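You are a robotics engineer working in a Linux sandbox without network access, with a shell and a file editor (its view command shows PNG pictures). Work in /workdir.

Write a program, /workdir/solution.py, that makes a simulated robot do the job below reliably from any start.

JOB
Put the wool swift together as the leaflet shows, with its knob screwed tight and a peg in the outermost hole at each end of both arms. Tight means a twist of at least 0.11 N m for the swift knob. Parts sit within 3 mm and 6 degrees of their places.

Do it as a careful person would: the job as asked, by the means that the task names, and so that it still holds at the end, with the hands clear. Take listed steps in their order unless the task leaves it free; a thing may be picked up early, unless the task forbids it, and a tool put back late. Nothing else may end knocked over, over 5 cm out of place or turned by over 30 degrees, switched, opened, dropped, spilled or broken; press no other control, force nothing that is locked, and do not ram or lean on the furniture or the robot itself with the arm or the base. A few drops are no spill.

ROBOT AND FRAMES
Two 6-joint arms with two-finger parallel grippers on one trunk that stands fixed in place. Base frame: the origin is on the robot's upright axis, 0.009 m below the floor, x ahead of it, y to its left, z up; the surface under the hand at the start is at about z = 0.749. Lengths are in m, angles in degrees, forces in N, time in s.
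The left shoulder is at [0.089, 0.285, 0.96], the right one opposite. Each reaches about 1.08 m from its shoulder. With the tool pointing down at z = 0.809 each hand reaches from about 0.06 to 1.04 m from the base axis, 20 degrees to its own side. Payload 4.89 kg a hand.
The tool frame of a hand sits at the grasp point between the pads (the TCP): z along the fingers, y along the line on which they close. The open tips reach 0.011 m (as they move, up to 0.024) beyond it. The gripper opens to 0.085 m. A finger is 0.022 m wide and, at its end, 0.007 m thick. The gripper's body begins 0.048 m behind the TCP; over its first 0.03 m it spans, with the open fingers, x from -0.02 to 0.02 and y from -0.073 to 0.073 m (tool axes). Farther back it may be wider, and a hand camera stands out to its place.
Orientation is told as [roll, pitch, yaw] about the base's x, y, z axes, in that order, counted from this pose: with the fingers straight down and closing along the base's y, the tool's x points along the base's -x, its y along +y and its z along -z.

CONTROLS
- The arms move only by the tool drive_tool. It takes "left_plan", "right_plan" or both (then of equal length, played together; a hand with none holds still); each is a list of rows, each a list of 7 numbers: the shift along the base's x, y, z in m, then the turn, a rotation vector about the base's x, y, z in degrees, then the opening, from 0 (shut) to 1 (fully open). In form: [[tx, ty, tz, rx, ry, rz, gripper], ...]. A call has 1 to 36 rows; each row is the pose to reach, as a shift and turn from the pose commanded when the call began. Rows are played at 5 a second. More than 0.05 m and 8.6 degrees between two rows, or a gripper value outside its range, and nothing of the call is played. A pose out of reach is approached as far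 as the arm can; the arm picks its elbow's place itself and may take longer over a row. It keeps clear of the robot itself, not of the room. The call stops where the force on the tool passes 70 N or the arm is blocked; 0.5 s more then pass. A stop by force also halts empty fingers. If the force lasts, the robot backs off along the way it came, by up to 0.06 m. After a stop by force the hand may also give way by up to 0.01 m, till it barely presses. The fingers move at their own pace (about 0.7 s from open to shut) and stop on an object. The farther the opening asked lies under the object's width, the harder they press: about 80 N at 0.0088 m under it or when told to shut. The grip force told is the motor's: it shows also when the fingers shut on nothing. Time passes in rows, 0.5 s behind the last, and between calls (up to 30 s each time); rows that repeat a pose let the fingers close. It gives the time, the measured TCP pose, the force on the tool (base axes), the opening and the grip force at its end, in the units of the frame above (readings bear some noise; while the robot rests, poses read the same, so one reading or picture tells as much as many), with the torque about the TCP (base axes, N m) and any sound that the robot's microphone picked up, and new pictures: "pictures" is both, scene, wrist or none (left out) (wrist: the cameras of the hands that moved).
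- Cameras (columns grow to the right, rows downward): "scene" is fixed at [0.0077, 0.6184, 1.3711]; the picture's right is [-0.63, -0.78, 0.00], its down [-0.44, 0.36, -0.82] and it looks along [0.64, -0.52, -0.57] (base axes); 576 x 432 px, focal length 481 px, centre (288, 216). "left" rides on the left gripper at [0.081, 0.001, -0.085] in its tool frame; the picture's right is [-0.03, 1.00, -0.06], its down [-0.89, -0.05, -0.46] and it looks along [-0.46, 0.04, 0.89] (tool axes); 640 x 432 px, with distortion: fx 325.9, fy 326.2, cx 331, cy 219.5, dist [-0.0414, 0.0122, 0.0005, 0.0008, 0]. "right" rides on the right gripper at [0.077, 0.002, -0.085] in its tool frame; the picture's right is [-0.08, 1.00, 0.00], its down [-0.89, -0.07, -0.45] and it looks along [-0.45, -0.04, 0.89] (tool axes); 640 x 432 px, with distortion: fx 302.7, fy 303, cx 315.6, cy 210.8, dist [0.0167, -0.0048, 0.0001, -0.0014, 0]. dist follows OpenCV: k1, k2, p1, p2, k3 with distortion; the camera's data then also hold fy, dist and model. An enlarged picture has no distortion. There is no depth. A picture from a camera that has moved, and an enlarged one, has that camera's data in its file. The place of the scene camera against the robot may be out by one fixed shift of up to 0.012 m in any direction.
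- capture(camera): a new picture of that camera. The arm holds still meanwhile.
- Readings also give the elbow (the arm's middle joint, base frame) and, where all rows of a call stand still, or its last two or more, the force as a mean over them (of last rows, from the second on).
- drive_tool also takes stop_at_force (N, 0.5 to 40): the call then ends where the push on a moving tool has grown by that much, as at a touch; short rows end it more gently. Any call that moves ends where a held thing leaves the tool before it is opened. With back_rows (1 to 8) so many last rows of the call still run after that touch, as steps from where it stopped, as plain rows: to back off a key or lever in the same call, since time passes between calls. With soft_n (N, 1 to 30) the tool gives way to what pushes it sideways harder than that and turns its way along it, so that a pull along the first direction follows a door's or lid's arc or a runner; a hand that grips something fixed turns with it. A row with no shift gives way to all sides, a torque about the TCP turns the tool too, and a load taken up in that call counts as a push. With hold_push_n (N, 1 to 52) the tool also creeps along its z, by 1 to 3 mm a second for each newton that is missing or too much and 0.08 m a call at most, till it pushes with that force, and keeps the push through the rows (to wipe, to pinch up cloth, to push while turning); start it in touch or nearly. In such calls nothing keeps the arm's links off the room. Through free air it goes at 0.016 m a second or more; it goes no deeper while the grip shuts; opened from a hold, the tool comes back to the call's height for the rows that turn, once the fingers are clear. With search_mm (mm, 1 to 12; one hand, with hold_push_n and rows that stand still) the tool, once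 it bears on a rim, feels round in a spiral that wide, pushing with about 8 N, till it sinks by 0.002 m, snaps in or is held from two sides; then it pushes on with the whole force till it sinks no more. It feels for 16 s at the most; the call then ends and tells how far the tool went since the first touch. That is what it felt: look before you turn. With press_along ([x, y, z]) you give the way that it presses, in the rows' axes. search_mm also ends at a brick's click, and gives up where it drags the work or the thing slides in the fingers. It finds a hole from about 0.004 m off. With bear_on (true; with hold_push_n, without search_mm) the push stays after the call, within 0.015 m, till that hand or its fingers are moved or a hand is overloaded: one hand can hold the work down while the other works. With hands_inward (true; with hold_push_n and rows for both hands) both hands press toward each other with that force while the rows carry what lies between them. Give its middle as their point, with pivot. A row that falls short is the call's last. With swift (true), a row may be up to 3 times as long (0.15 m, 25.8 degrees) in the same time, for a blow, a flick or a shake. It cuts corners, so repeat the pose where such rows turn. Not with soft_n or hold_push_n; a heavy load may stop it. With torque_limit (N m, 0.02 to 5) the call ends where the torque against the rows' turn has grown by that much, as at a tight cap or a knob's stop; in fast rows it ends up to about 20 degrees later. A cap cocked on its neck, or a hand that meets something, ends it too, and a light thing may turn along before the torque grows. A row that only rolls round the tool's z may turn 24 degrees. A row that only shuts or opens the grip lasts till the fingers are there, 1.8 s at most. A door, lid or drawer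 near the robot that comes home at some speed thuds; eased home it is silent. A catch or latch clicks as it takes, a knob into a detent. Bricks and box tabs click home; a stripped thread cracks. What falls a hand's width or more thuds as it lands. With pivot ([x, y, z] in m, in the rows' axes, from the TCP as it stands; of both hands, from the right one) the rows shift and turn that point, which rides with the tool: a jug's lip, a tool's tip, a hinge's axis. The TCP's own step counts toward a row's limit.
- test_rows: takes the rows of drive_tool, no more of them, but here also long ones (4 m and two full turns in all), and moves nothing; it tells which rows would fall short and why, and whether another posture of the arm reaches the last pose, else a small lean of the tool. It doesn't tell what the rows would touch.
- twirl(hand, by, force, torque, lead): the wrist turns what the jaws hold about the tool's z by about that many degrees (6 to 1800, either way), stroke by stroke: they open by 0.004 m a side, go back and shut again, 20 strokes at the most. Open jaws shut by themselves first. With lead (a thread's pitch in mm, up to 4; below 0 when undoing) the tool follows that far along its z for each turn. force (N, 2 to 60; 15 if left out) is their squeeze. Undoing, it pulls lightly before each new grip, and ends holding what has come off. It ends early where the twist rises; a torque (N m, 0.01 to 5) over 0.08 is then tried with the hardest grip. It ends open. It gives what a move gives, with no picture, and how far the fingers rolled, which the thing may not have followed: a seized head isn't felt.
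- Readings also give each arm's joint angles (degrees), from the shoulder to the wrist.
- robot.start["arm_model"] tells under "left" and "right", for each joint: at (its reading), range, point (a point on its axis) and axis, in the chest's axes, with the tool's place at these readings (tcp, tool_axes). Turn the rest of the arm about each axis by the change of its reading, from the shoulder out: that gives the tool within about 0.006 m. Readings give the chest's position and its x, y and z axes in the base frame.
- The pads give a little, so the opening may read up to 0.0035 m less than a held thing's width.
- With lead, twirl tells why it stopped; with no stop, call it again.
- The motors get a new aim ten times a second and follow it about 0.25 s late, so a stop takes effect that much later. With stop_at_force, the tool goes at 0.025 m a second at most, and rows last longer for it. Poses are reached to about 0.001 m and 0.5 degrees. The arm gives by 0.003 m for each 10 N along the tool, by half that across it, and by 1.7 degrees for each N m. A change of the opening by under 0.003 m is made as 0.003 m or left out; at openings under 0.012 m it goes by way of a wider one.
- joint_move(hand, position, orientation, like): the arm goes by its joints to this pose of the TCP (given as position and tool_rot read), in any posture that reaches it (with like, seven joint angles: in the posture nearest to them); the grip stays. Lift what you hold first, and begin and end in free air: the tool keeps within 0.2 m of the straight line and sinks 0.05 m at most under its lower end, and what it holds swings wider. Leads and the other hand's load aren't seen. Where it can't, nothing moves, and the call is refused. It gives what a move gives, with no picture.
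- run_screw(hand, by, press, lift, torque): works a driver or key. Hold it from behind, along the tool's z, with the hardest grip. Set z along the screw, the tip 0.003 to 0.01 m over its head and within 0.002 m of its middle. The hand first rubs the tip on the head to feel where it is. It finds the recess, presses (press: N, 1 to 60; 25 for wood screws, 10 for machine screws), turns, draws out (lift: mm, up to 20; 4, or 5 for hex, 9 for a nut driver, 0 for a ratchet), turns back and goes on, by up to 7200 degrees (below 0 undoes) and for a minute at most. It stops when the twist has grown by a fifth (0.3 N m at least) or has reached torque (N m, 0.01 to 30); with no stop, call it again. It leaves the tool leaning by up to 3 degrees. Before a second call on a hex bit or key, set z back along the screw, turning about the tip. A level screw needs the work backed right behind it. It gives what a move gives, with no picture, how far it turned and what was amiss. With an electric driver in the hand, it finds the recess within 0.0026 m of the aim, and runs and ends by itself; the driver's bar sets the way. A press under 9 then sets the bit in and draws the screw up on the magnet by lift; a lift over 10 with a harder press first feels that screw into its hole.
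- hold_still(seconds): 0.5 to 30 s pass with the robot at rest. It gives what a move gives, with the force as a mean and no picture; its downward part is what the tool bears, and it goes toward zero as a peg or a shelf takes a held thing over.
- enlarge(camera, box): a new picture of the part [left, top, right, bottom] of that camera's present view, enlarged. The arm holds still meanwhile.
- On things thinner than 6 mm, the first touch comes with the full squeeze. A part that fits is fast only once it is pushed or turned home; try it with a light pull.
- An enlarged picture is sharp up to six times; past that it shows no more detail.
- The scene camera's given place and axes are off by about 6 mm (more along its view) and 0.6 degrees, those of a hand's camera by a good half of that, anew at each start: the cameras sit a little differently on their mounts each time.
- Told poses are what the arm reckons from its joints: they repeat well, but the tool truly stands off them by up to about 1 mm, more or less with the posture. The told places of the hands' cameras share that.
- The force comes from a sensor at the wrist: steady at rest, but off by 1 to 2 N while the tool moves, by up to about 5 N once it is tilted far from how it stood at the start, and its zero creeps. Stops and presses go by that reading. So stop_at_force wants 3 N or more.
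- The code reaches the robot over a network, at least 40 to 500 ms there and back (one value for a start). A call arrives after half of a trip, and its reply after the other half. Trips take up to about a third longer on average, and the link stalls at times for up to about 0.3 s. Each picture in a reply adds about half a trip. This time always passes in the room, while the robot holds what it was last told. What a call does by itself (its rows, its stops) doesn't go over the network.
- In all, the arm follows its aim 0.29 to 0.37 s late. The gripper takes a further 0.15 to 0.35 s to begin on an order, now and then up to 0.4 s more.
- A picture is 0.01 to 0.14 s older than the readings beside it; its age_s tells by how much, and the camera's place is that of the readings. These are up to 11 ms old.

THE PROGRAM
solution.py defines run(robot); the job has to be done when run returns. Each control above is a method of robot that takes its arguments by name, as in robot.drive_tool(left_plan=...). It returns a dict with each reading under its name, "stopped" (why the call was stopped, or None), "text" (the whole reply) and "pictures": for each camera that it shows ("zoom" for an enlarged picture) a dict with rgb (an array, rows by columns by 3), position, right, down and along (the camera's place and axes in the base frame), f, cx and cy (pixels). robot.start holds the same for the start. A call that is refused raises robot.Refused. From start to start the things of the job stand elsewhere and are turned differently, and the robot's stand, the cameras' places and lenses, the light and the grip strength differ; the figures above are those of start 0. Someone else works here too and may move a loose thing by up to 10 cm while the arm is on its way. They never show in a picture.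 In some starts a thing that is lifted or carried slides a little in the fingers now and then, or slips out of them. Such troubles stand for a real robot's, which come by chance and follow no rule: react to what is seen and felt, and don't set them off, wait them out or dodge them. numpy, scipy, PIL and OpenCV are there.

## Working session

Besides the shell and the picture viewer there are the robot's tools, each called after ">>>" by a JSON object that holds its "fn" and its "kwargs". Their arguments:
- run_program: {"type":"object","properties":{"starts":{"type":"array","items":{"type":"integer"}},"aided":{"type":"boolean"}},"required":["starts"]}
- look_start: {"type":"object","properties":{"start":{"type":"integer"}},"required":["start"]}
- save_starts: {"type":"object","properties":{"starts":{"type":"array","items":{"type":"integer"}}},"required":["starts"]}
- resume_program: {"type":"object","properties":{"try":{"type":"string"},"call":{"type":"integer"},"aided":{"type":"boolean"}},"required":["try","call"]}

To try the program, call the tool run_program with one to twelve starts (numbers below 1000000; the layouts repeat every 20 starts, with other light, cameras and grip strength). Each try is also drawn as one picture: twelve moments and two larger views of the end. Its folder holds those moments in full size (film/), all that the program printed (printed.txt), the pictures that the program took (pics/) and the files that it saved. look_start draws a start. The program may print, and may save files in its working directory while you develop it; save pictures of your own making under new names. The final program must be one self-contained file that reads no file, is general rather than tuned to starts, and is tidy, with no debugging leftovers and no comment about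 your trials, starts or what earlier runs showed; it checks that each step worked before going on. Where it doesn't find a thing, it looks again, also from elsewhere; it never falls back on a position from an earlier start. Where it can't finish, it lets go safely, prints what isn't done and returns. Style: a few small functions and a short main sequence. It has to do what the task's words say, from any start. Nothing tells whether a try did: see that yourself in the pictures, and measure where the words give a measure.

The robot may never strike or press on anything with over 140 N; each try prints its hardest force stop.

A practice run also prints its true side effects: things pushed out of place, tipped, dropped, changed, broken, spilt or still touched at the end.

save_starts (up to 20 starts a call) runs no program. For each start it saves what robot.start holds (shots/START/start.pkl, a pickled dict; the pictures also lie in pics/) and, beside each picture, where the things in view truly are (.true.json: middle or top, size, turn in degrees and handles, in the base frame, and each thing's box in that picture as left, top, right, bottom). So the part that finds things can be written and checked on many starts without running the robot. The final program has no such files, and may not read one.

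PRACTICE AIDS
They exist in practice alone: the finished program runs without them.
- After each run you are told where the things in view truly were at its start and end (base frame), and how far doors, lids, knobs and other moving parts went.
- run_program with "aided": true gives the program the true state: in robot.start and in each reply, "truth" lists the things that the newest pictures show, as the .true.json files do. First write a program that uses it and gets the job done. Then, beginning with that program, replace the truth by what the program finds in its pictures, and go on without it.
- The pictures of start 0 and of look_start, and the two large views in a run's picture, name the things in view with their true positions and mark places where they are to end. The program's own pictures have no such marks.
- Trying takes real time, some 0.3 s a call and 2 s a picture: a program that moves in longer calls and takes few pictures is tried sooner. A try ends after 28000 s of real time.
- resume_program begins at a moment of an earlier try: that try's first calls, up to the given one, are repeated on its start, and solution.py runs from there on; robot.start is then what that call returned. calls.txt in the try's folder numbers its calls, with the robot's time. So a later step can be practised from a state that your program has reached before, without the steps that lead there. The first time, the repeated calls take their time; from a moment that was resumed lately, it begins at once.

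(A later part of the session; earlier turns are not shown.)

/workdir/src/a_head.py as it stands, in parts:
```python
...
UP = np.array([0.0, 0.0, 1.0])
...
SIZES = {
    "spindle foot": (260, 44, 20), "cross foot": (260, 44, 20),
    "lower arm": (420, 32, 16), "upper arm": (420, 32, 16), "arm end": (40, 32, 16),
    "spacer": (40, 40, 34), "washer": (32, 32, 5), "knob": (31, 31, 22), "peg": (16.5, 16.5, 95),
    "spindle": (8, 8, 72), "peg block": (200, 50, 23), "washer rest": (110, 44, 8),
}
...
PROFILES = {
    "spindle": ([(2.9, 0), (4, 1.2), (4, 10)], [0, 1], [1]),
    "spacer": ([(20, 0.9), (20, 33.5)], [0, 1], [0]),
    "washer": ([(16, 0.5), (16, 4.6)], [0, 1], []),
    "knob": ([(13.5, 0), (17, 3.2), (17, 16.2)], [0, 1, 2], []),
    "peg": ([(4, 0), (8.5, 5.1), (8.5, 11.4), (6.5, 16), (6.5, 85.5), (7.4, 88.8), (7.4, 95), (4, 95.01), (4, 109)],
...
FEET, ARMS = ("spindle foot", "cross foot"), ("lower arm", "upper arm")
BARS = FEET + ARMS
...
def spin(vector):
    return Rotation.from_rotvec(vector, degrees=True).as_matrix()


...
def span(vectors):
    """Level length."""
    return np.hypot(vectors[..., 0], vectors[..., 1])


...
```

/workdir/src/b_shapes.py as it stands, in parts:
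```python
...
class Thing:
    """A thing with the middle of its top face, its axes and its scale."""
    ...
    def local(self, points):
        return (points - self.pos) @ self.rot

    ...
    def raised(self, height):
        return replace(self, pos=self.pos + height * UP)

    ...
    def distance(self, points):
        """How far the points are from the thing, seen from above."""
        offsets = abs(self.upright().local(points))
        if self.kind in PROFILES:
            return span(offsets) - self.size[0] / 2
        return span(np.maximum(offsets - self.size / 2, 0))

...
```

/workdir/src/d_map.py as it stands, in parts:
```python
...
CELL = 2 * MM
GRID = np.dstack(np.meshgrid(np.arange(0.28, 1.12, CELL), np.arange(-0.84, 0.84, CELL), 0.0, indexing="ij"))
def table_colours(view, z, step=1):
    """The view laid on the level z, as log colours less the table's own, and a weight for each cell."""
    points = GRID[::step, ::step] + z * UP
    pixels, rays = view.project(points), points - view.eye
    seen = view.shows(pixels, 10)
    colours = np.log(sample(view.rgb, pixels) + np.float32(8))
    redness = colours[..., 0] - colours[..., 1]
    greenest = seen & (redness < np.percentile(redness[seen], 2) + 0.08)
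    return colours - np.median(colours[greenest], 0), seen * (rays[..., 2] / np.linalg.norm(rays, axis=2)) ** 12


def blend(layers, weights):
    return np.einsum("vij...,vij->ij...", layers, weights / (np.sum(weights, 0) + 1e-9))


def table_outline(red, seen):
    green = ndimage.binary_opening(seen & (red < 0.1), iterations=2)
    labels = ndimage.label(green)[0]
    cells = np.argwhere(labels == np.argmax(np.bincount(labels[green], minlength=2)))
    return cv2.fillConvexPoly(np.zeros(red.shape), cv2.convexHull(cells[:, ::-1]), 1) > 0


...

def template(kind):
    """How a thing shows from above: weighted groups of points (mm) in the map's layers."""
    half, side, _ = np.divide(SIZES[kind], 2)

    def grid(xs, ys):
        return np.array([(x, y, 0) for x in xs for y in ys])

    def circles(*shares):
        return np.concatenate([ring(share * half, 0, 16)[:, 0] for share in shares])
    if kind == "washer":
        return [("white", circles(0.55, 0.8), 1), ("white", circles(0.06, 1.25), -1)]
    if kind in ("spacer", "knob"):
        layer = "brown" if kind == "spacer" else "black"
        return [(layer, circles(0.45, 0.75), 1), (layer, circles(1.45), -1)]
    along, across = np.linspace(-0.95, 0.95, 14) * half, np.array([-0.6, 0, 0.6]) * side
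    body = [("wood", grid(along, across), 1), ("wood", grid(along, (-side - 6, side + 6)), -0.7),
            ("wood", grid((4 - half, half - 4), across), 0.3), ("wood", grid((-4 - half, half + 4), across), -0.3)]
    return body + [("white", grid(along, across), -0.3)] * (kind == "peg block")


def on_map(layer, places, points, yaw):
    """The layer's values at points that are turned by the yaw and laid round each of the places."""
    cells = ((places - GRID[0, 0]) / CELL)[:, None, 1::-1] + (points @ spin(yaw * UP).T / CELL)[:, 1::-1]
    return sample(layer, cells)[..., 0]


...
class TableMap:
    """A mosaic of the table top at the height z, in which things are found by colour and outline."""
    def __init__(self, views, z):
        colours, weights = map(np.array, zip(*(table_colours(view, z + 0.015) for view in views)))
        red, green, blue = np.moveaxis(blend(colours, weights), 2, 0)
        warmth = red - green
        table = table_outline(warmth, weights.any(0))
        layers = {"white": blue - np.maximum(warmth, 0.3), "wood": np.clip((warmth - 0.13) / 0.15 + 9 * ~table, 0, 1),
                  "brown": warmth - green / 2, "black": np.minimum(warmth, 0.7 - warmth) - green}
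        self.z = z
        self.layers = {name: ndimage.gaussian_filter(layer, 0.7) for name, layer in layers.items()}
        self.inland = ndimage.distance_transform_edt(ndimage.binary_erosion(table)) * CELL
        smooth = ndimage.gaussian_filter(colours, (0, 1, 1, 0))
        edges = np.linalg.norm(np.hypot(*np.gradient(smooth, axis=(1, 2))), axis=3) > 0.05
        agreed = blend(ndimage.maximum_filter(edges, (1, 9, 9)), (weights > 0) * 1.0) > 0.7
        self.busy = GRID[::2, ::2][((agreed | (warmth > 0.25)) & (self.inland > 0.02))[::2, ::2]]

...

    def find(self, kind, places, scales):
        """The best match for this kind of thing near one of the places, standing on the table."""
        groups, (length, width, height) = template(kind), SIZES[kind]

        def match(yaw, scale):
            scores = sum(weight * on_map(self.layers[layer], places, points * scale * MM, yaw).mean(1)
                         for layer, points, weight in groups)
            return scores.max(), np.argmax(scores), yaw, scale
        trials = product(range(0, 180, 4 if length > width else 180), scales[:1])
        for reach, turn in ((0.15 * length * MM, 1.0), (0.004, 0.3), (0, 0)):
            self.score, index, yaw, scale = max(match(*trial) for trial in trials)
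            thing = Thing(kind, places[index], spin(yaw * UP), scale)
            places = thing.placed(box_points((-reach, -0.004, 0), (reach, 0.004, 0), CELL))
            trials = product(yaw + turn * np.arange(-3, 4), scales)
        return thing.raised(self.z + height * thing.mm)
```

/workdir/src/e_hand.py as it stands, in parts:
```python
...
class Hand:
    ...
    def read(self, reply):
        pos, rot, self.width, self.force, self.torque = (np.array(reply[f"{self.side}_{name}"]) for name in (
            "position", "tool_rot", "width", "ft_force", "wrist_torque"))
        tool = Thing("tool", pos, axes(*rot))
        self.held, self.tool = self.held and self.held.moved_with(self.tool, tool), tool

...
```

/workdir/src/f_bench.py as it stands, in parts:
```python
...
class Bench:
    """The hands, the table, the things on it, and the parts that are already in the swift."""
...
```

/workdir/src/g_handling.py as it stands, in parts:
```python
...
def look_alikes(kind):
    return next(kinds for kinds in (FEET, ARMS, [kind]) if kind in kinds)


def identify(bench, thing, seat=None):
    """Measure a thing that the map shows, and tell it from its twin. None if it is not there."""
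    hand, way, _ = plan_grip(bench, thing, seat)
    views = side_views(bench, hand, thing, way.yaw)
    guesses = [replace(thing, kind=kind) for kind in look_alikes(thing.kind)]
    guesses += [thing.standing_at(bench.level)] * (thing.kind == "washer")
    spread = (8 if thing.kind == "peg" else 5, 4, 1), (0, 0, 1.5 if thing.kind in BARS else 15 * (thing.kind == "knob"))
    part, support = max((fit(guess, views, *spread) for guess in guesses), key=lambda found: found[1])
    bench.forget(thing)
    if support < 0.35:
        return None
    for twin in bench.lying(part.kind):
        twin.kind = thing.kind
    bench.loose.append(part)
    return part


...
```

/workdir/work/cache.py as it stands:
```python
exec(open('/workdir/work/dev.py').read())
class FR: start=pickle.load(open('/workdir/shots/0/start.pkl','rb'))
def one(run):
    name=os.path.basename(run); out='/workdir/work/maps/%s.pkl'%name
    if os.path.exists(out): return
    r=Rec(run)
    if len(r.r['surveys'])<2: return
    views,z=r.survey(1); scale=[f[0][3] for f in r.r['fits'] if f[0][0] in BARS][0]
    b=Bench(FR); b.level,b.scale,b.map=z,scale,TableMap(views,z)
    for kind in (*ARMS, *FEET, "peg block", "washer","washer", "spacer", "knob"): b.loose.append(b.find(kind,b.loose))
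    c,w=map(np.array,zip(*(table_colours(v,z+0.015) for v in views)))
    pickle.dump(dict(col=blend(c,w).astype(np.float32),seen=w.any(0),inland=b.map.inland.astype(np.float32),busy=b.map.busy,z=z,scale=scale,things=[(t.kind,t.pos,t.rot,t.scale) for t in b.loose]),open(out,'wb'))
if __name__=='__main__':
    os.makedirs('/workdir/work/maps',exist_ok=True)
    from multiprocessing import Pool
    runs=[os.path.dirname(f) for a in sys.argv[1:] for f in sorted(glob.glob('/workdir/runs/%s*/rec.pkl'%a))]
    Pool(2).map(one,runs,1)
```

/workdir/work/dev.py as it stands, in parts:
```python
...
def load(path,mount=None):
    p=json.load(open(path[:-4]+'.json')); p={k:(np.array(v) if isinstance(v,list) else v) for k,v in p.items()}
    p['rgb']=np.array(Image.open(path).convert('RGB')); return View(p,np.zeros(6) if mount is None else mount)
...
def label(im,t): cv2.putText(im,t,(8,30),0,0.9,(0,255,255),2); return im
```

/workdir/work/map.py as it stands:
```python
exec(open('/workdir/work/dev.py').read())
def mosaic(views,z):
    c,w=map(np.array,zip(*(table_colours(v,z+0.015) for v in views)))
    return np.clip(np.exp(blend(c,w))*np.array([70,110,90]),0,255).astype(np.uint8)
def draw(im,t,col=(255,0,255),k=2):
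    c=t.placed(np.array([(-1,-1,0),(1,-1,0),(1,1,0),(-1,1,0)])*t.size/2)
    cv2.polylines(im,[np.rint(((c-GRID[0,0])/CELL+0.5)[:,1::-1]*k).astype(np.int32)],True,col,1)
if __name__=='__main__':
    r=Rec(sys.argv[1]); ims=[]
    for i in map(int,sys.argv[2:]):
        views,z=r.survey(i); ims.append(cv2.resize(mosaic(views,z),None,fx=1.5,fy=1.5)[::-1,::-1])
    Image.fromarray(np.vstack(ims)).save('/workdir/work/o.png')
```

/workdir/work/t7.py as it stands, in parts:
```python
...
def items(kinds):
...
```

```bash
cd /workdir && python - <<'E'
p='/workdir/work/cache.py'; s=open(p).read()
s=s.replace("scale=[f[0][3] for f in r.r['fits'] if f[0][0] in BARS][0]","k,scale=[(f[0][0],f[0][3]) for f in r.r['fits'] if f[0][0] in BARS][-1]\n    if np.ndim(scale): scale=scale[0]/SIZES[k][0]*1000")
open(p,'w').write(s)
E
export OMP_NUM_THREADS=1; time python work/cache.py 015 016 2>&1 | tail -3; cat > work/col4.py <<'E'
exec(open('/workdir/work/map.py').read().split("if __name__")[0])
from collections import defaultdict
np.set_printoptions(precision=2)
S=defaultdict(list); ims=[]
for f in sorted(glob.glob('/workdir/work/maps/*.pkl')):
    m=pickle.load(open(f,'rb')); T=[Thing(*t) for t in m['things']]
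    im=np.clip(np.exp(m['col'])*np.array([90,130,110]),0,255).astype(np.uint8).copy()
    for t in T: draw(im,t,{'knob':(255,0,0),'spacer':(0,0,255),'peg block':(255,255,255)}.get(t.kind,(255,0,255)),1)
    ims.append(label(im[::-1,::-1][20:380,40:720].copy(),f[-11:-4]))
ims=[cv2.resize(i,None,fx=.55,fy=.55,interpolation=cv2.INTER_AREA) for i in ims][int(sys.argv[1]):]
while len(ims)%5: ims.append(ims[0]*0)
Image.fromarray(np.vstack([np.hstack(ims[i:i+5]) for i in range(0,len(ims),5)])).save('/workdir/work/o.png')
E
python work/col4.py 0
```

```text
real	0m53.636s
user	1m37.674s
sys	0m5.075s
```

View /workdir/work/o.png

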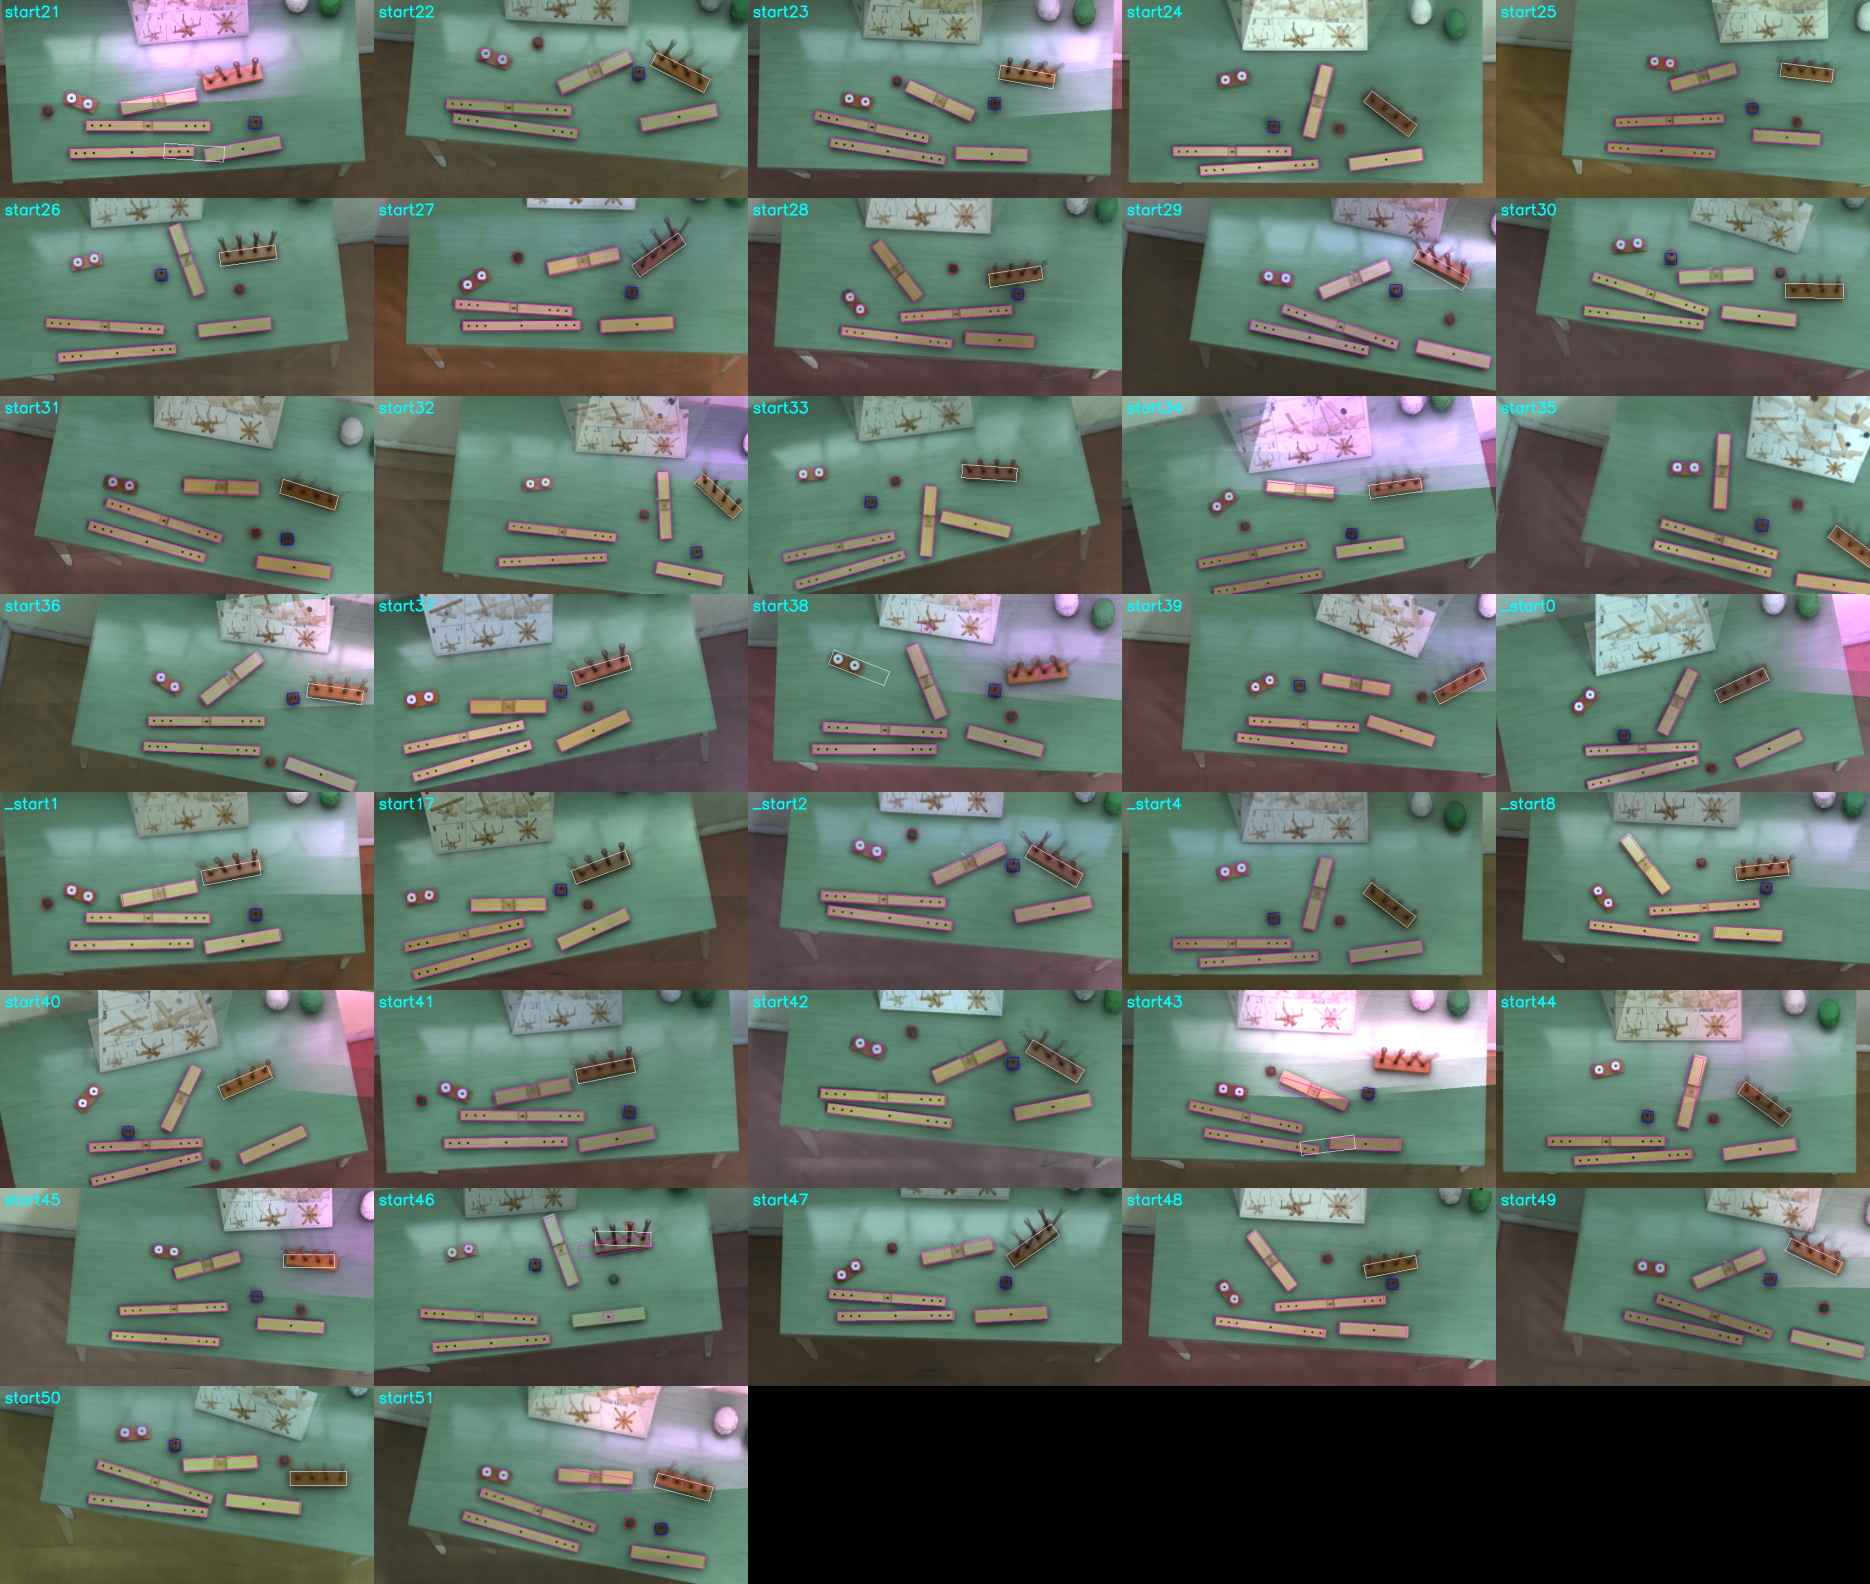

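```bash
cd /workdir && python - <<'E'
p='/workdir/src/d_map.py'; s=open(p).read()
old=s[s.index("    redness = colours"):s.index("    return colours - np.median(colours[greenest]")]
new='''    central = colours[seen & (span(points - GRID.mean((0, 1))) < 0.45)]
    greenest = central[np.argsort(central[:, 0] - central[:, 1])[:len(central) // 2]]
'''
s=s.replace(old,new).replace("np.median(colours[greenest], 0)","np.median(greenest, 0)")
open(p,'w').write(s)
E
rm work/maps/*; export OMP_NUM_THREADS=1; python work/cache.py 015 016 018 022 2>&1 | tail -3
cat > work/col5.py <<'E'
exec(open('/workdir/work/dev.py').read())
from collections import defaultdict
np.set_printoptions(precision=2)
S=defaultdict(list)
def things(f,m):
    T=[Thing(*t) for t in m['things']]
    if 'start46' in f:
        k=[i for i,t in enumerate(T) if 'foot' in t.kind and t.pos[1]<0][0]; T[k]=replace(T[k],pos=np.array([.611,-.094,T[k].pos[2]]),rot=spin(-84*UP))
        T[4]=replace(T[4],pos=np.array([.881,-.143,T[4].pos[2]]),rot=spin(-82*UP)); T[8].pos[:2]=.75,-.112
        T[5].pos[:2]=.844,.474; T[6].pos[:2]=.857,.414
    return T
F={'r-g':(1,-1,0),'r-b':(1,0,-1),'w':(1,-.5,-.5),'g':(0,1,0),'r':(1,0,0),'b':(0,0,1)}
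if __name__=='__main__':
  for f in sorted(glob.glob('/workdir/work/maps/*.pkl')):
    m=pickle.load(open(f,'rb')); T=things(f,m); col=ndimage.gaussian_filter(m['col'],(.7,.7,0))
    for t in T:
        pts=template(t.kind)[0][1]
        S[t.kind.split()[-1]].append([np.median(on_map(col[...,k].copy(),t.pos[None],pts*t.mm,t.yaw)) for k in range(3)])
    free=(m['inland']>0.03)&(np.min([t.distance(GRID)-0.08*(t.kind=='peg block') for t in T],0)>0.03)&(cKDTree(m['busy'][:,:2]).query(GRID[...,:2])[0]>0.03)&(span(GRID)<1)
    S['free'].append(col[free][::7])
  for k,v in S.items():
    if k=='free':
        for p in (0.5,99.5): print(k,p,*[f'{n}:{np.percentile([np.percentile(x@f,p) for x in v],[0,50,100])}' for n,f in F.items()])
    else:
        X=np.array(v); print('%-6s'%k,*[f'{n}:{np.percentile(X@f,[0,5,50,100])}' for n,f in F.items()],sep='  ')
E
python work/col5.py
```

```text
arm     r-g:[0.23 0.27 0.42 0.57]  r-b:[0.37 0.45 0.57 0.79]  w:[0.34 0.4  0.49 0.63]  g:[-0.1  -0.02  0.14  0.32]  r:[0.29 0.34 0.54 0.76]  b:[-0.34 -0.3   0.01  0.24]
foot    r-g:[0.19 0.29 0.39 0.54]  r-b:[0.25 0.36 0.55 0.89]  w:[0.22 0.36 0.47 0.7 ]  g:[-0.07 -0.02  0.2   0.52]  r:[0.37 0.42 0.6  0.95]  b:[-0.35 -0.22  0.06  0.42]
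block   r-g:[0.45 0.51 0.62 0.81]  r-b:[0.39 0.59 0.86 1.34]  w:[0.42 0.61 0.76 1.03]  g:[-0.81 -0.76 -0.51 -0.19]  r:[-0.23 -0.08  0.11  0.46]  b:[-1.41 -1.07 -0.72 -0.28]
washer  r-g:[0.11 0.14 0.2  0.31]  r-b:[-0.1  -0.07  0.04  0.16]  w:[0.02 0.04 0.12 0.19]  g:[0.16 0.26 0.39 0.55]  r:[0.4  0.47 0.6  0.74]  b:[0.3  0.41 0.56 0.73]
spacer  r-g:[0.39 0.41 0.53 0.65]  r-b:[0.29 0.31 0.48 0.66]  w:[0.35 0.38 0.52 0.61]  g:[-1.08 -1.03 -0.84 -0.62]  r:[-0.51 -0.49 -0.32 -0.07]  b:[-1.09 -0.98 -0.81 -0.47]
knob    r-g:[0.15 0.15 0.19 0.27]  r-b:[-0.09 -0.07  0.01  0.11]  w:[0.06 0.07 0.1  0.18]  g:[-0.99 -0.96 -0.73 -0.53]  r:[-0.74 -0.73 -0.55 -0.34]  b:[-0.82 -0.76 -0.55 -0.26]
free 0.5 r-g:[-0.1  -0.05 -0.02] r-b:[-0.13 -0.04 -0.02] w:[-0.1  -0.04 -0.02] g:[-0.23 -0.1  -0.03] r:[-0.24 -0.14 -0.05] b:[-0.25 -0.13 -0.05]
free 99.5 r-g:[0.03 0.09 0.16] r-b:[0.01 0.03 0.05] w:[0.01 0.04 0.09] g:[0.19 0.26 0.42] r:[0.22 0.32 0.51] b:[0.23 0.32 0.6 ]
```

```bash
cd /workdir && python - <<'E'
p='/workdir/src/d_map.py'; s=open(p).read()
old=s[s.index("        red, green, blue = np.moveaxis(blend(colours, weights), 2, 0)"):s.index("        self.inland =")]
new='''        mosaic = blend(colours, weights)
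        table = table_outline(mosaic[..., 0] - mosaic[..., 1], weights.any(0))
        self.z, self.layers = z, colour_layers(mosaic, table)
'''
s=s.replace(old,new).replace("(warmth > 0.25)",'(self.layers["wood"] > 0.5)').replace("(red < 0.1)","(red < 0.08)")
s=s.replace('''def template(kind):''','''def colour_layers(mosaic, table):
    """How far each cell has the colours of the kit. What is beyond the table counts as wood."""
    def ramp(values, low, high):
        return np.clip((values - low) / (high - low), 0, 1)
    red, green, blue = np.moveaxis(mosaic, 2, 0)
    wood, dark = ramp(red - blue, 0.12, 0.27), ramp(-green, 0.05, 0.8)
    layers = {"wood": np.maximum(wood, ~table), "brown": wood * dark, "white": (1 - wood) * ramp(blue, 0, 0.8),
              "black": (1 - wood) * dark * ramp(red - green, 0, 0.12)}
    return {name: ndimage.gaussian_filter(layer, 0.7) for name, layer in layers.items()}


def template(kind):''')
s=s.replace('''    return body + [("white", grid(along, across), -0.3)] * (kind == "peg block")''','''    return [*body, ("brown", grid(along, across), 0.3 if kind == "peg block" else -0.3)]''')
open(p,'w').write(s)
E
cat > work/col6.py <<'E'
exec(open('/workdir/work/col5.py').read().split("if __name__")[0])
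class FR: start=pickle.load(open('/workdir/shots/0/start.pkl','rb'))
def one(f):
    m=pickle.load(open(f,'rb')); T=things(f,m)
    M=TableMap.__new__(TableMap); M.z,M.inland,M.busy=m['z'],m['inland'],m['busy']; M.layers=colour_layers(m['col'],ndimage.binary_dilation(m['inland']>0))
    b=Bench(FR); b.level,b.scale,b.map=m['z'],m['scale'],M; row=[]; txt=''
    for kind in (*ARMS, *FEET, "peg block", "washer","washer", "spacer", "knob"):
        t=b.find(kind,b.loose); s=M.score
        same=[x for x in T if x.kind in look_alikes(kind)]; near=min(same,key=lambda x:span(x.pos-t.pos)); e=span(near.pos-t.pos)*1000
        b.find(kind,b.loose+[replace(x,scale=x.scale*1.3) for x in same]); row.append((s,M.score,e)); b.loose.append(t)
        if e>6 or M.score>0.7*s: txt+=' %s s%.2f/%.2f e%.0f'%(kind,s,M.score,e)
    if txt: print(f[-11:-4],txt)
    return row
if __name__=='__main__':
    from multiprocessing import Pool
    R=np.array(Pool(2).map(one,sorted(glob.glob('/workdir/work/maps/*.pkl'))))
    print('min true',R[...,0].min(0)); print('med true',np.median(R[...,0],0)); print('max false',R[...,1].max(0)); print('max ratio',(R[...,1]/R[...,0]).max(0))
E
export OMP_NUM_THREADS=1; python work/col6.py
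```

```text
start27  cross foot s0.97/0.74 e4
start28  peg block s1.06/0.76 e2
start30  peg block s1.17/0.83 e2
start31  cross foot s0.85/0.63 e2
start33  spindle foot s1.07/0.79 e0 cross foot s1.06/0.79 e1 peg block s1.10/0.78 e4
start35  cross foot s1.00/0.70 e2 washer s0.78/0.55 e0
_start1  lower arm s1.07/0.73 e6 upper arm s0.97/0.73 e4 peg block s0.99/0.84 e8
_start2  upper arm s0.93/0.64 e6
_start4  lower arm s1.05/0.71 e10 peg block s1.24/0.67 e8
_start8  lower arm s1.02/0.75 e4 upper arm s0.96/0.75 e4 cross foot s0.91/0.69 e3 peg block s1.01/0.75 e0
start45  cross foot s0.83/0.58 e6
start46  peg block s1.01/0.57 e12
start47  lower arm s1.04/0.74 e6 cross foot s0.89/0.64 e4
start48  lower arm s1.03/0.75 e2 upper arm s0.95/0.75 e10 cross foot s0.96/0.63 e12 peg block s1.05/0.76 e4
start49  cross foot s0.95/0.73 e10
start21  peg block s1.01/0.86 e7
start23  peg block s1.08/0.78 e6
start24  peg block s1.20/0.64 e6
start25  peg block s1.06/0.63 e8
start40  peg block s1.00/0.69 e9
start41  spindle foot s1.12/0.53 e6 peg block s1.08/0.85 e1
start42  upper arm s1.01/0.66 e6 cross foot s0.86/0.52 e6
start43  spindle foot s1.11/0.63 e12 peg block s1.04/0.79 e0
start44  spindle foot s1.10/0.63 e10
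start50  lower arm s1.07/0.75 e4 upper arm s0.99/0.75 e6 spindle foot s1.02/0.51 e6 cross foot s0.87/0.51 e6 peg block s1.11/0.83 e4
min true [0.96 0.93 0.99 0.83 0.91 0.38 0.36 0.71 0.61]
med true [1.15 1.09 1.12 1.01 1.08 0.67 0.66 0.98 0.86]
max false [0.76 0.76 0.79 0.79 0.86 0.55 0.55 0.62 0.37]
max ratio [0.73 0.79 0.73 0.77 0.85 0.68 0.7  0.64 0.53]
```

```bash
cd /workdir && cat > work/col7.py <<'E'
exec(open('/workdir/work/col5.py').read().split("if __name__")[0])
class FR: start=pickle.load(open('/workdir/shots/0/start.pkl','rb'))
def ramp(values, low, high): return np.clip((values - low) / (high - low), 0, 1)
V={'old':lambda r,g,b:ramp(r-g,.13,.28),'low':lambda r,g,b:ramp(r-b,.12,.27),'mid':lambda r,g,b:ramp(r-b,.12,.45),
   'adapt':lambda r,g,b:ramp((r-b)/np.clip(ndimage.maximum_filter(r-b,9),0.3,0.6),.35,.75),
   'adapt2':lambda r,g,b:ramp((r-b)/np.clip(ndimage.maximum_filter(r-b,9),0.3,2),.3,.7)}
def one(f):
    m=pickle.load(open(f,'rb')); rec=pickle.load(open('/workdir/runs/%s/rec.pkl'%os.path.basename(f)[:-4],'rb'))
    T=[Thing(*x[3]) for x in sorted(rec['fits'],key=lambda x:-x[4]) if x[5]=='identify' and x[4]>.45]
    out=[]
    for name,fn in V.items():
        M=TableMap.__new__(TableMap); M.z,M.inland,M.busy=m['z'],m['inland'],m['busy']; table=ndimage.binary_dilation(m['inland']>0); M.layers=colour_layers(m['col'],table)
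        M.layers['wood']=ndimage.gaussian_filter(np.maximum(fn(*np.moveaxis(m['col'],2,0)),~table),.7)
        b=Bench(FR); b.level,b.scale,b.map=m['z'],m['scale'],M
        for kind in (*ARMS, "peg block", *FEET, "washer","washer", "spacer", "knob"):
            t=b.find(kind,b.loose); b.loose.append(t)
            if kind=='peg block':
                P=[x for x in T if x.kind=='peg'][:4]
                if len(P)==4: out.append((name,'block',*t.local(np.mean([p.pos for p in P],0))[:2]*1000))
                continue
            same=[x for x in T if x.kind in look_alikes(kind) and span(x.pos-t.pos)<.025]
            if same: out.append((name,kind.split()[-1],*t.local(same[0].pos)[:2]*1000))
    return out
if __name__=='__main__':
    from multiprocessing import Pool
    R=sum(Pool(2).map(one,sorted(glob.glob('/workdir/work/maps/02*.pkl'))),[])
    for n in V:
        print(n,*['%s %s max %s |'%(k,np.sqrt((X**2).mean(0)).round(1),abs(X).max(0).round(1)) for k in ('arm','foot','block','washer','spacer','knob') for X in [np.array([r[2:] for r in R if r[:2]==(n,k)])]])
E
export OMP_NUM_THREADS=1; python work/col7.py
```

```text
/workdir/work/col7.py:28: RuntimeWarning: Mean of empty slice.
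  print(n,*['%s %s max %s |'%(k,np.sqrt((X**2).mean(0)).round(1),abs(X).max(0).round(1)) for k in ('arm','foot','block','washer','spacer','knob') for X in [np.array([r[2:] for r in R if r[:2]==(n,k)])]])
numpy/_core/_methods.py:144: RuntimeWarning: invalid value encountered in scalar divide
  ret = ret.dtype.type(ret / rcount)
Traceback (most recent call last):
  File "/workdir/work/col7.py", line 28, in <module>
    print(n,*['%s %s max %s |'%(k,np.sqrt((X**2).mean(0)).round(1),abs(X).max(0).round(1)) for k in ('arm','foot','block','washer','spacer','knob') for X in [np.array([r[2:] for r in R if r[:2]==(n,k)])]])
                                                                   ~~~~~~~~~~^^^
ValueError: zero-size array to reduction operation maximum which has no identity
```

```bash
cd /workdir && python - <<'E'
import pickle,collections
r=pickle.load(open('/workdir/runs/022_start45/rec.pkl','rb')); print(collections.Counter(f[5] for f in r['fits']))
E
sed -i "s/x\[5\]=='identify'/x[5]=='<genexpr>'/" work/col7.py; export OMP_NUM_THREADS=1; python work/col7.py 2>&1 | tail -6
```

```text
Counter({'measure': 50, 'check_hold': 32, '<genexpr>': 22, 'enters': 18, 'inspect': 13})
old arm [1.2 2.1] max [3.5 7.2] | foot [2.5 2.3] max [5.3 7.4] | block [189.  184.2] max [394.1 255.6] | washer [2.1 0.9] max [3.7 1.8] | spacer [1.1 1.2] max [2.1 2.3] | knob [1.9 0.8] max [3.  1.6] |
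low arm [4.2 2.3] max [7.6 7. ] | foot [5.  2.4] max [6.6 4.4] | block [120.  230.2] max [282.9 291.2] | washer [2.1 0.9] max [3.7 1.8] | spacer [1.1 1.2] max [2.1 2.3] | knob [1.9 0.8] max [3.  1.6] |
mid arm [2.1 2.2] max [5.6 7.2] | foot [2.7 1.8] max [5.  4.5] | block [188.5 167. ] max [392.7 255.1] | washer [2.1 0.9] max [3.7 1.8] | spacer [1.1 1.2] max [2.1 2.3] | knob [1.9 0.8] max [3.  1.6] |
adapt arm [1.4 2.1] max [3.6 7.2] | foot [2.3 1.5] max [5.  3.4] | block [128.2 152. ] max [313.5 254.7] | washer [2.1 0.9] max [3.7 1.8] | spacer [1.1 1.2] max [2.1 2.3] | knob [2.  0.8] max [3.  1.6] |
adapt2 arm [3.1 2.2] max [5.6 7. ] | foot [2.7 1.3] max [5.8 3.4] | block [ 73.6 107.2] max [215.9 255.6] | washer [2.1 0.9] max [3.7 1.8] | spacer [1.1 1.2] max [2.1 2.3] | knob [2.  0.8] max [3.  1.6] |
```

```bash
cd /workdir && python - <<'E'
p='/workdir/src/d_map.py'; s=open(p).read()
s=s.replace('''    wood, dark = ramp(red - blue, 0.12, 0.27), ramp(-green, 0.05, 0.8)
''','''    wood = ramp((red - blue) / np.clip(ndimage.maximum_filter(red - blue, 9), 0.3, 0.6), 0.35, 0.75)
    dark = ramp(-green, 0.05, 0.8)
''')
s=s.replace('''    def find(self, kind, places, scales):''','''    def erase(self, thing):
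        """Take a thing off the map, so that it is not found twice. A high one shows over a wider area."""
        near = thing.distance(GRID) < 0.002 + 0.3 * max(0, thing.pos[2] - self.z - 0.025)
        for layer in self.layers.values():
            layer[near] = 0

    def find(self, kind, places, scales):''')
s=s.replace('''        return thing.raised(self.z + height * thing.mm)''','''        self.erase(thing)
        return thing.raised(self.z + height * thing.mm)''')
open(p,'w').write(s)
p='/workdir/work/col6.py'; s=open(p).read()
s=s.replace("b.find(kind,b.loose+[replace(x,scale=x.scale*1.3) for x in same]);","keep={k:v.copy() for k,v in M.layers.items()}; [M.erase(x) for x in same]; b.find(kind,b.loose+same); M.layers=keep;").replace("e>6","e>8")
open(p,'w').write(s)
E
export OMP_NUM_THREADS=1; python work/col6.py
```

```text
start31  washer s0.37/0.27 e0
start35  washer s0.78/0.56 e2
start41  peg block s1.22/0.59 e11
start43  peg block s1.17/0.63 e10
_start1  peg block s1.13/0.60 e10
_start8  spindle foot s1.09/0.52 e10
start46  peg block s1.07/0.55 e11
start48  cross foot s1.08/0.47 e9
min true [1.06 1.07 1.05 0.9  0.96 0.39 0.37 0.55 0.61]
med true [1.23 1.2  1.21 1.15 1.24 0.67 0.66 0.97 0.85]
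max false [0.72 0.72 0.6  0.6  0.69 0.56 0.56 0.66 0.45]
max ratio [0.62 0.59 0.56 0.65 0.6  0.7  0.73 0.7  0.58]
```

```bash
cd /workdir && cat > work/col8.py <<'E'
exec(open('/workdir/work/col5.py').read().split("if __name__")[0])
class FR: start=pickle.load(open('/workdir/shots/0/start.pkl','rb'))
def crop(m,t,s):
    im=np.pad(np.clip(np.exp(m['col'])*np.array([90,130,110]),0,255).astype(np.uint8),((25,25),(25,25),(0,0))); i,j=np.rint((t.pos-GRID[0,0])/CELL).astype(int)[:2]
    c=cv2.resize(im[i:i+51,j:j+51][::-1,::-1],(150,150)); cv2.putText(c,'%.2f'%s,(2,14),0,.5,(255,255,0)); return c
def one(f):
    m=pickle.load(open(f,'rb')); T=things(f,m)
    M=TableMap.__new__(TableMap); M.z,M.inland,M.busy=m['z'],m['inland'],m['busy']; M.layers=colour_layers(m['col'],ndimage.binary_dilation(m['inland']>0))
    b=Bench(FR); b.level,b.scale,b.map=m['z'],m['scale'],M; row={}
    for kind in (*ARMS, *FEET, "peg block", "spacer", "knob", "washer","washer"):
        t=b.find(kind,b.loose); s=M.score; same=[x for x in T if x.kind in look_alikes(kind)]
        if kind in PROFILES:
            keep={k:v.copy() for k,v in M.layers.items()}; [M.erase(x) for x in same]; u=b.find(kind,b.loose+same); M.layers=keep
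            row[kind]=(M.score/s,np.vstack([crop(m,t,s),crop(m,u,M.score)]))
        b.loose.append(t)
    return row
if __name__=='__main__':
    from multiprocessing import Pool
    R=Pool(2).map(one,sorted(glob.glob('/workdir/work/maps/*.pkl')))
    Image.fromarray(np.vstack([np.hstack([r[k][1] for r in sorted(R,key=lambda r:-r[k][0])[:7]]) for k in R[0]])).save('/workdir/work/o.png')
E
export OMP_NUM_THREADS=1; python work/col8.py
```

```text
(no output)
```

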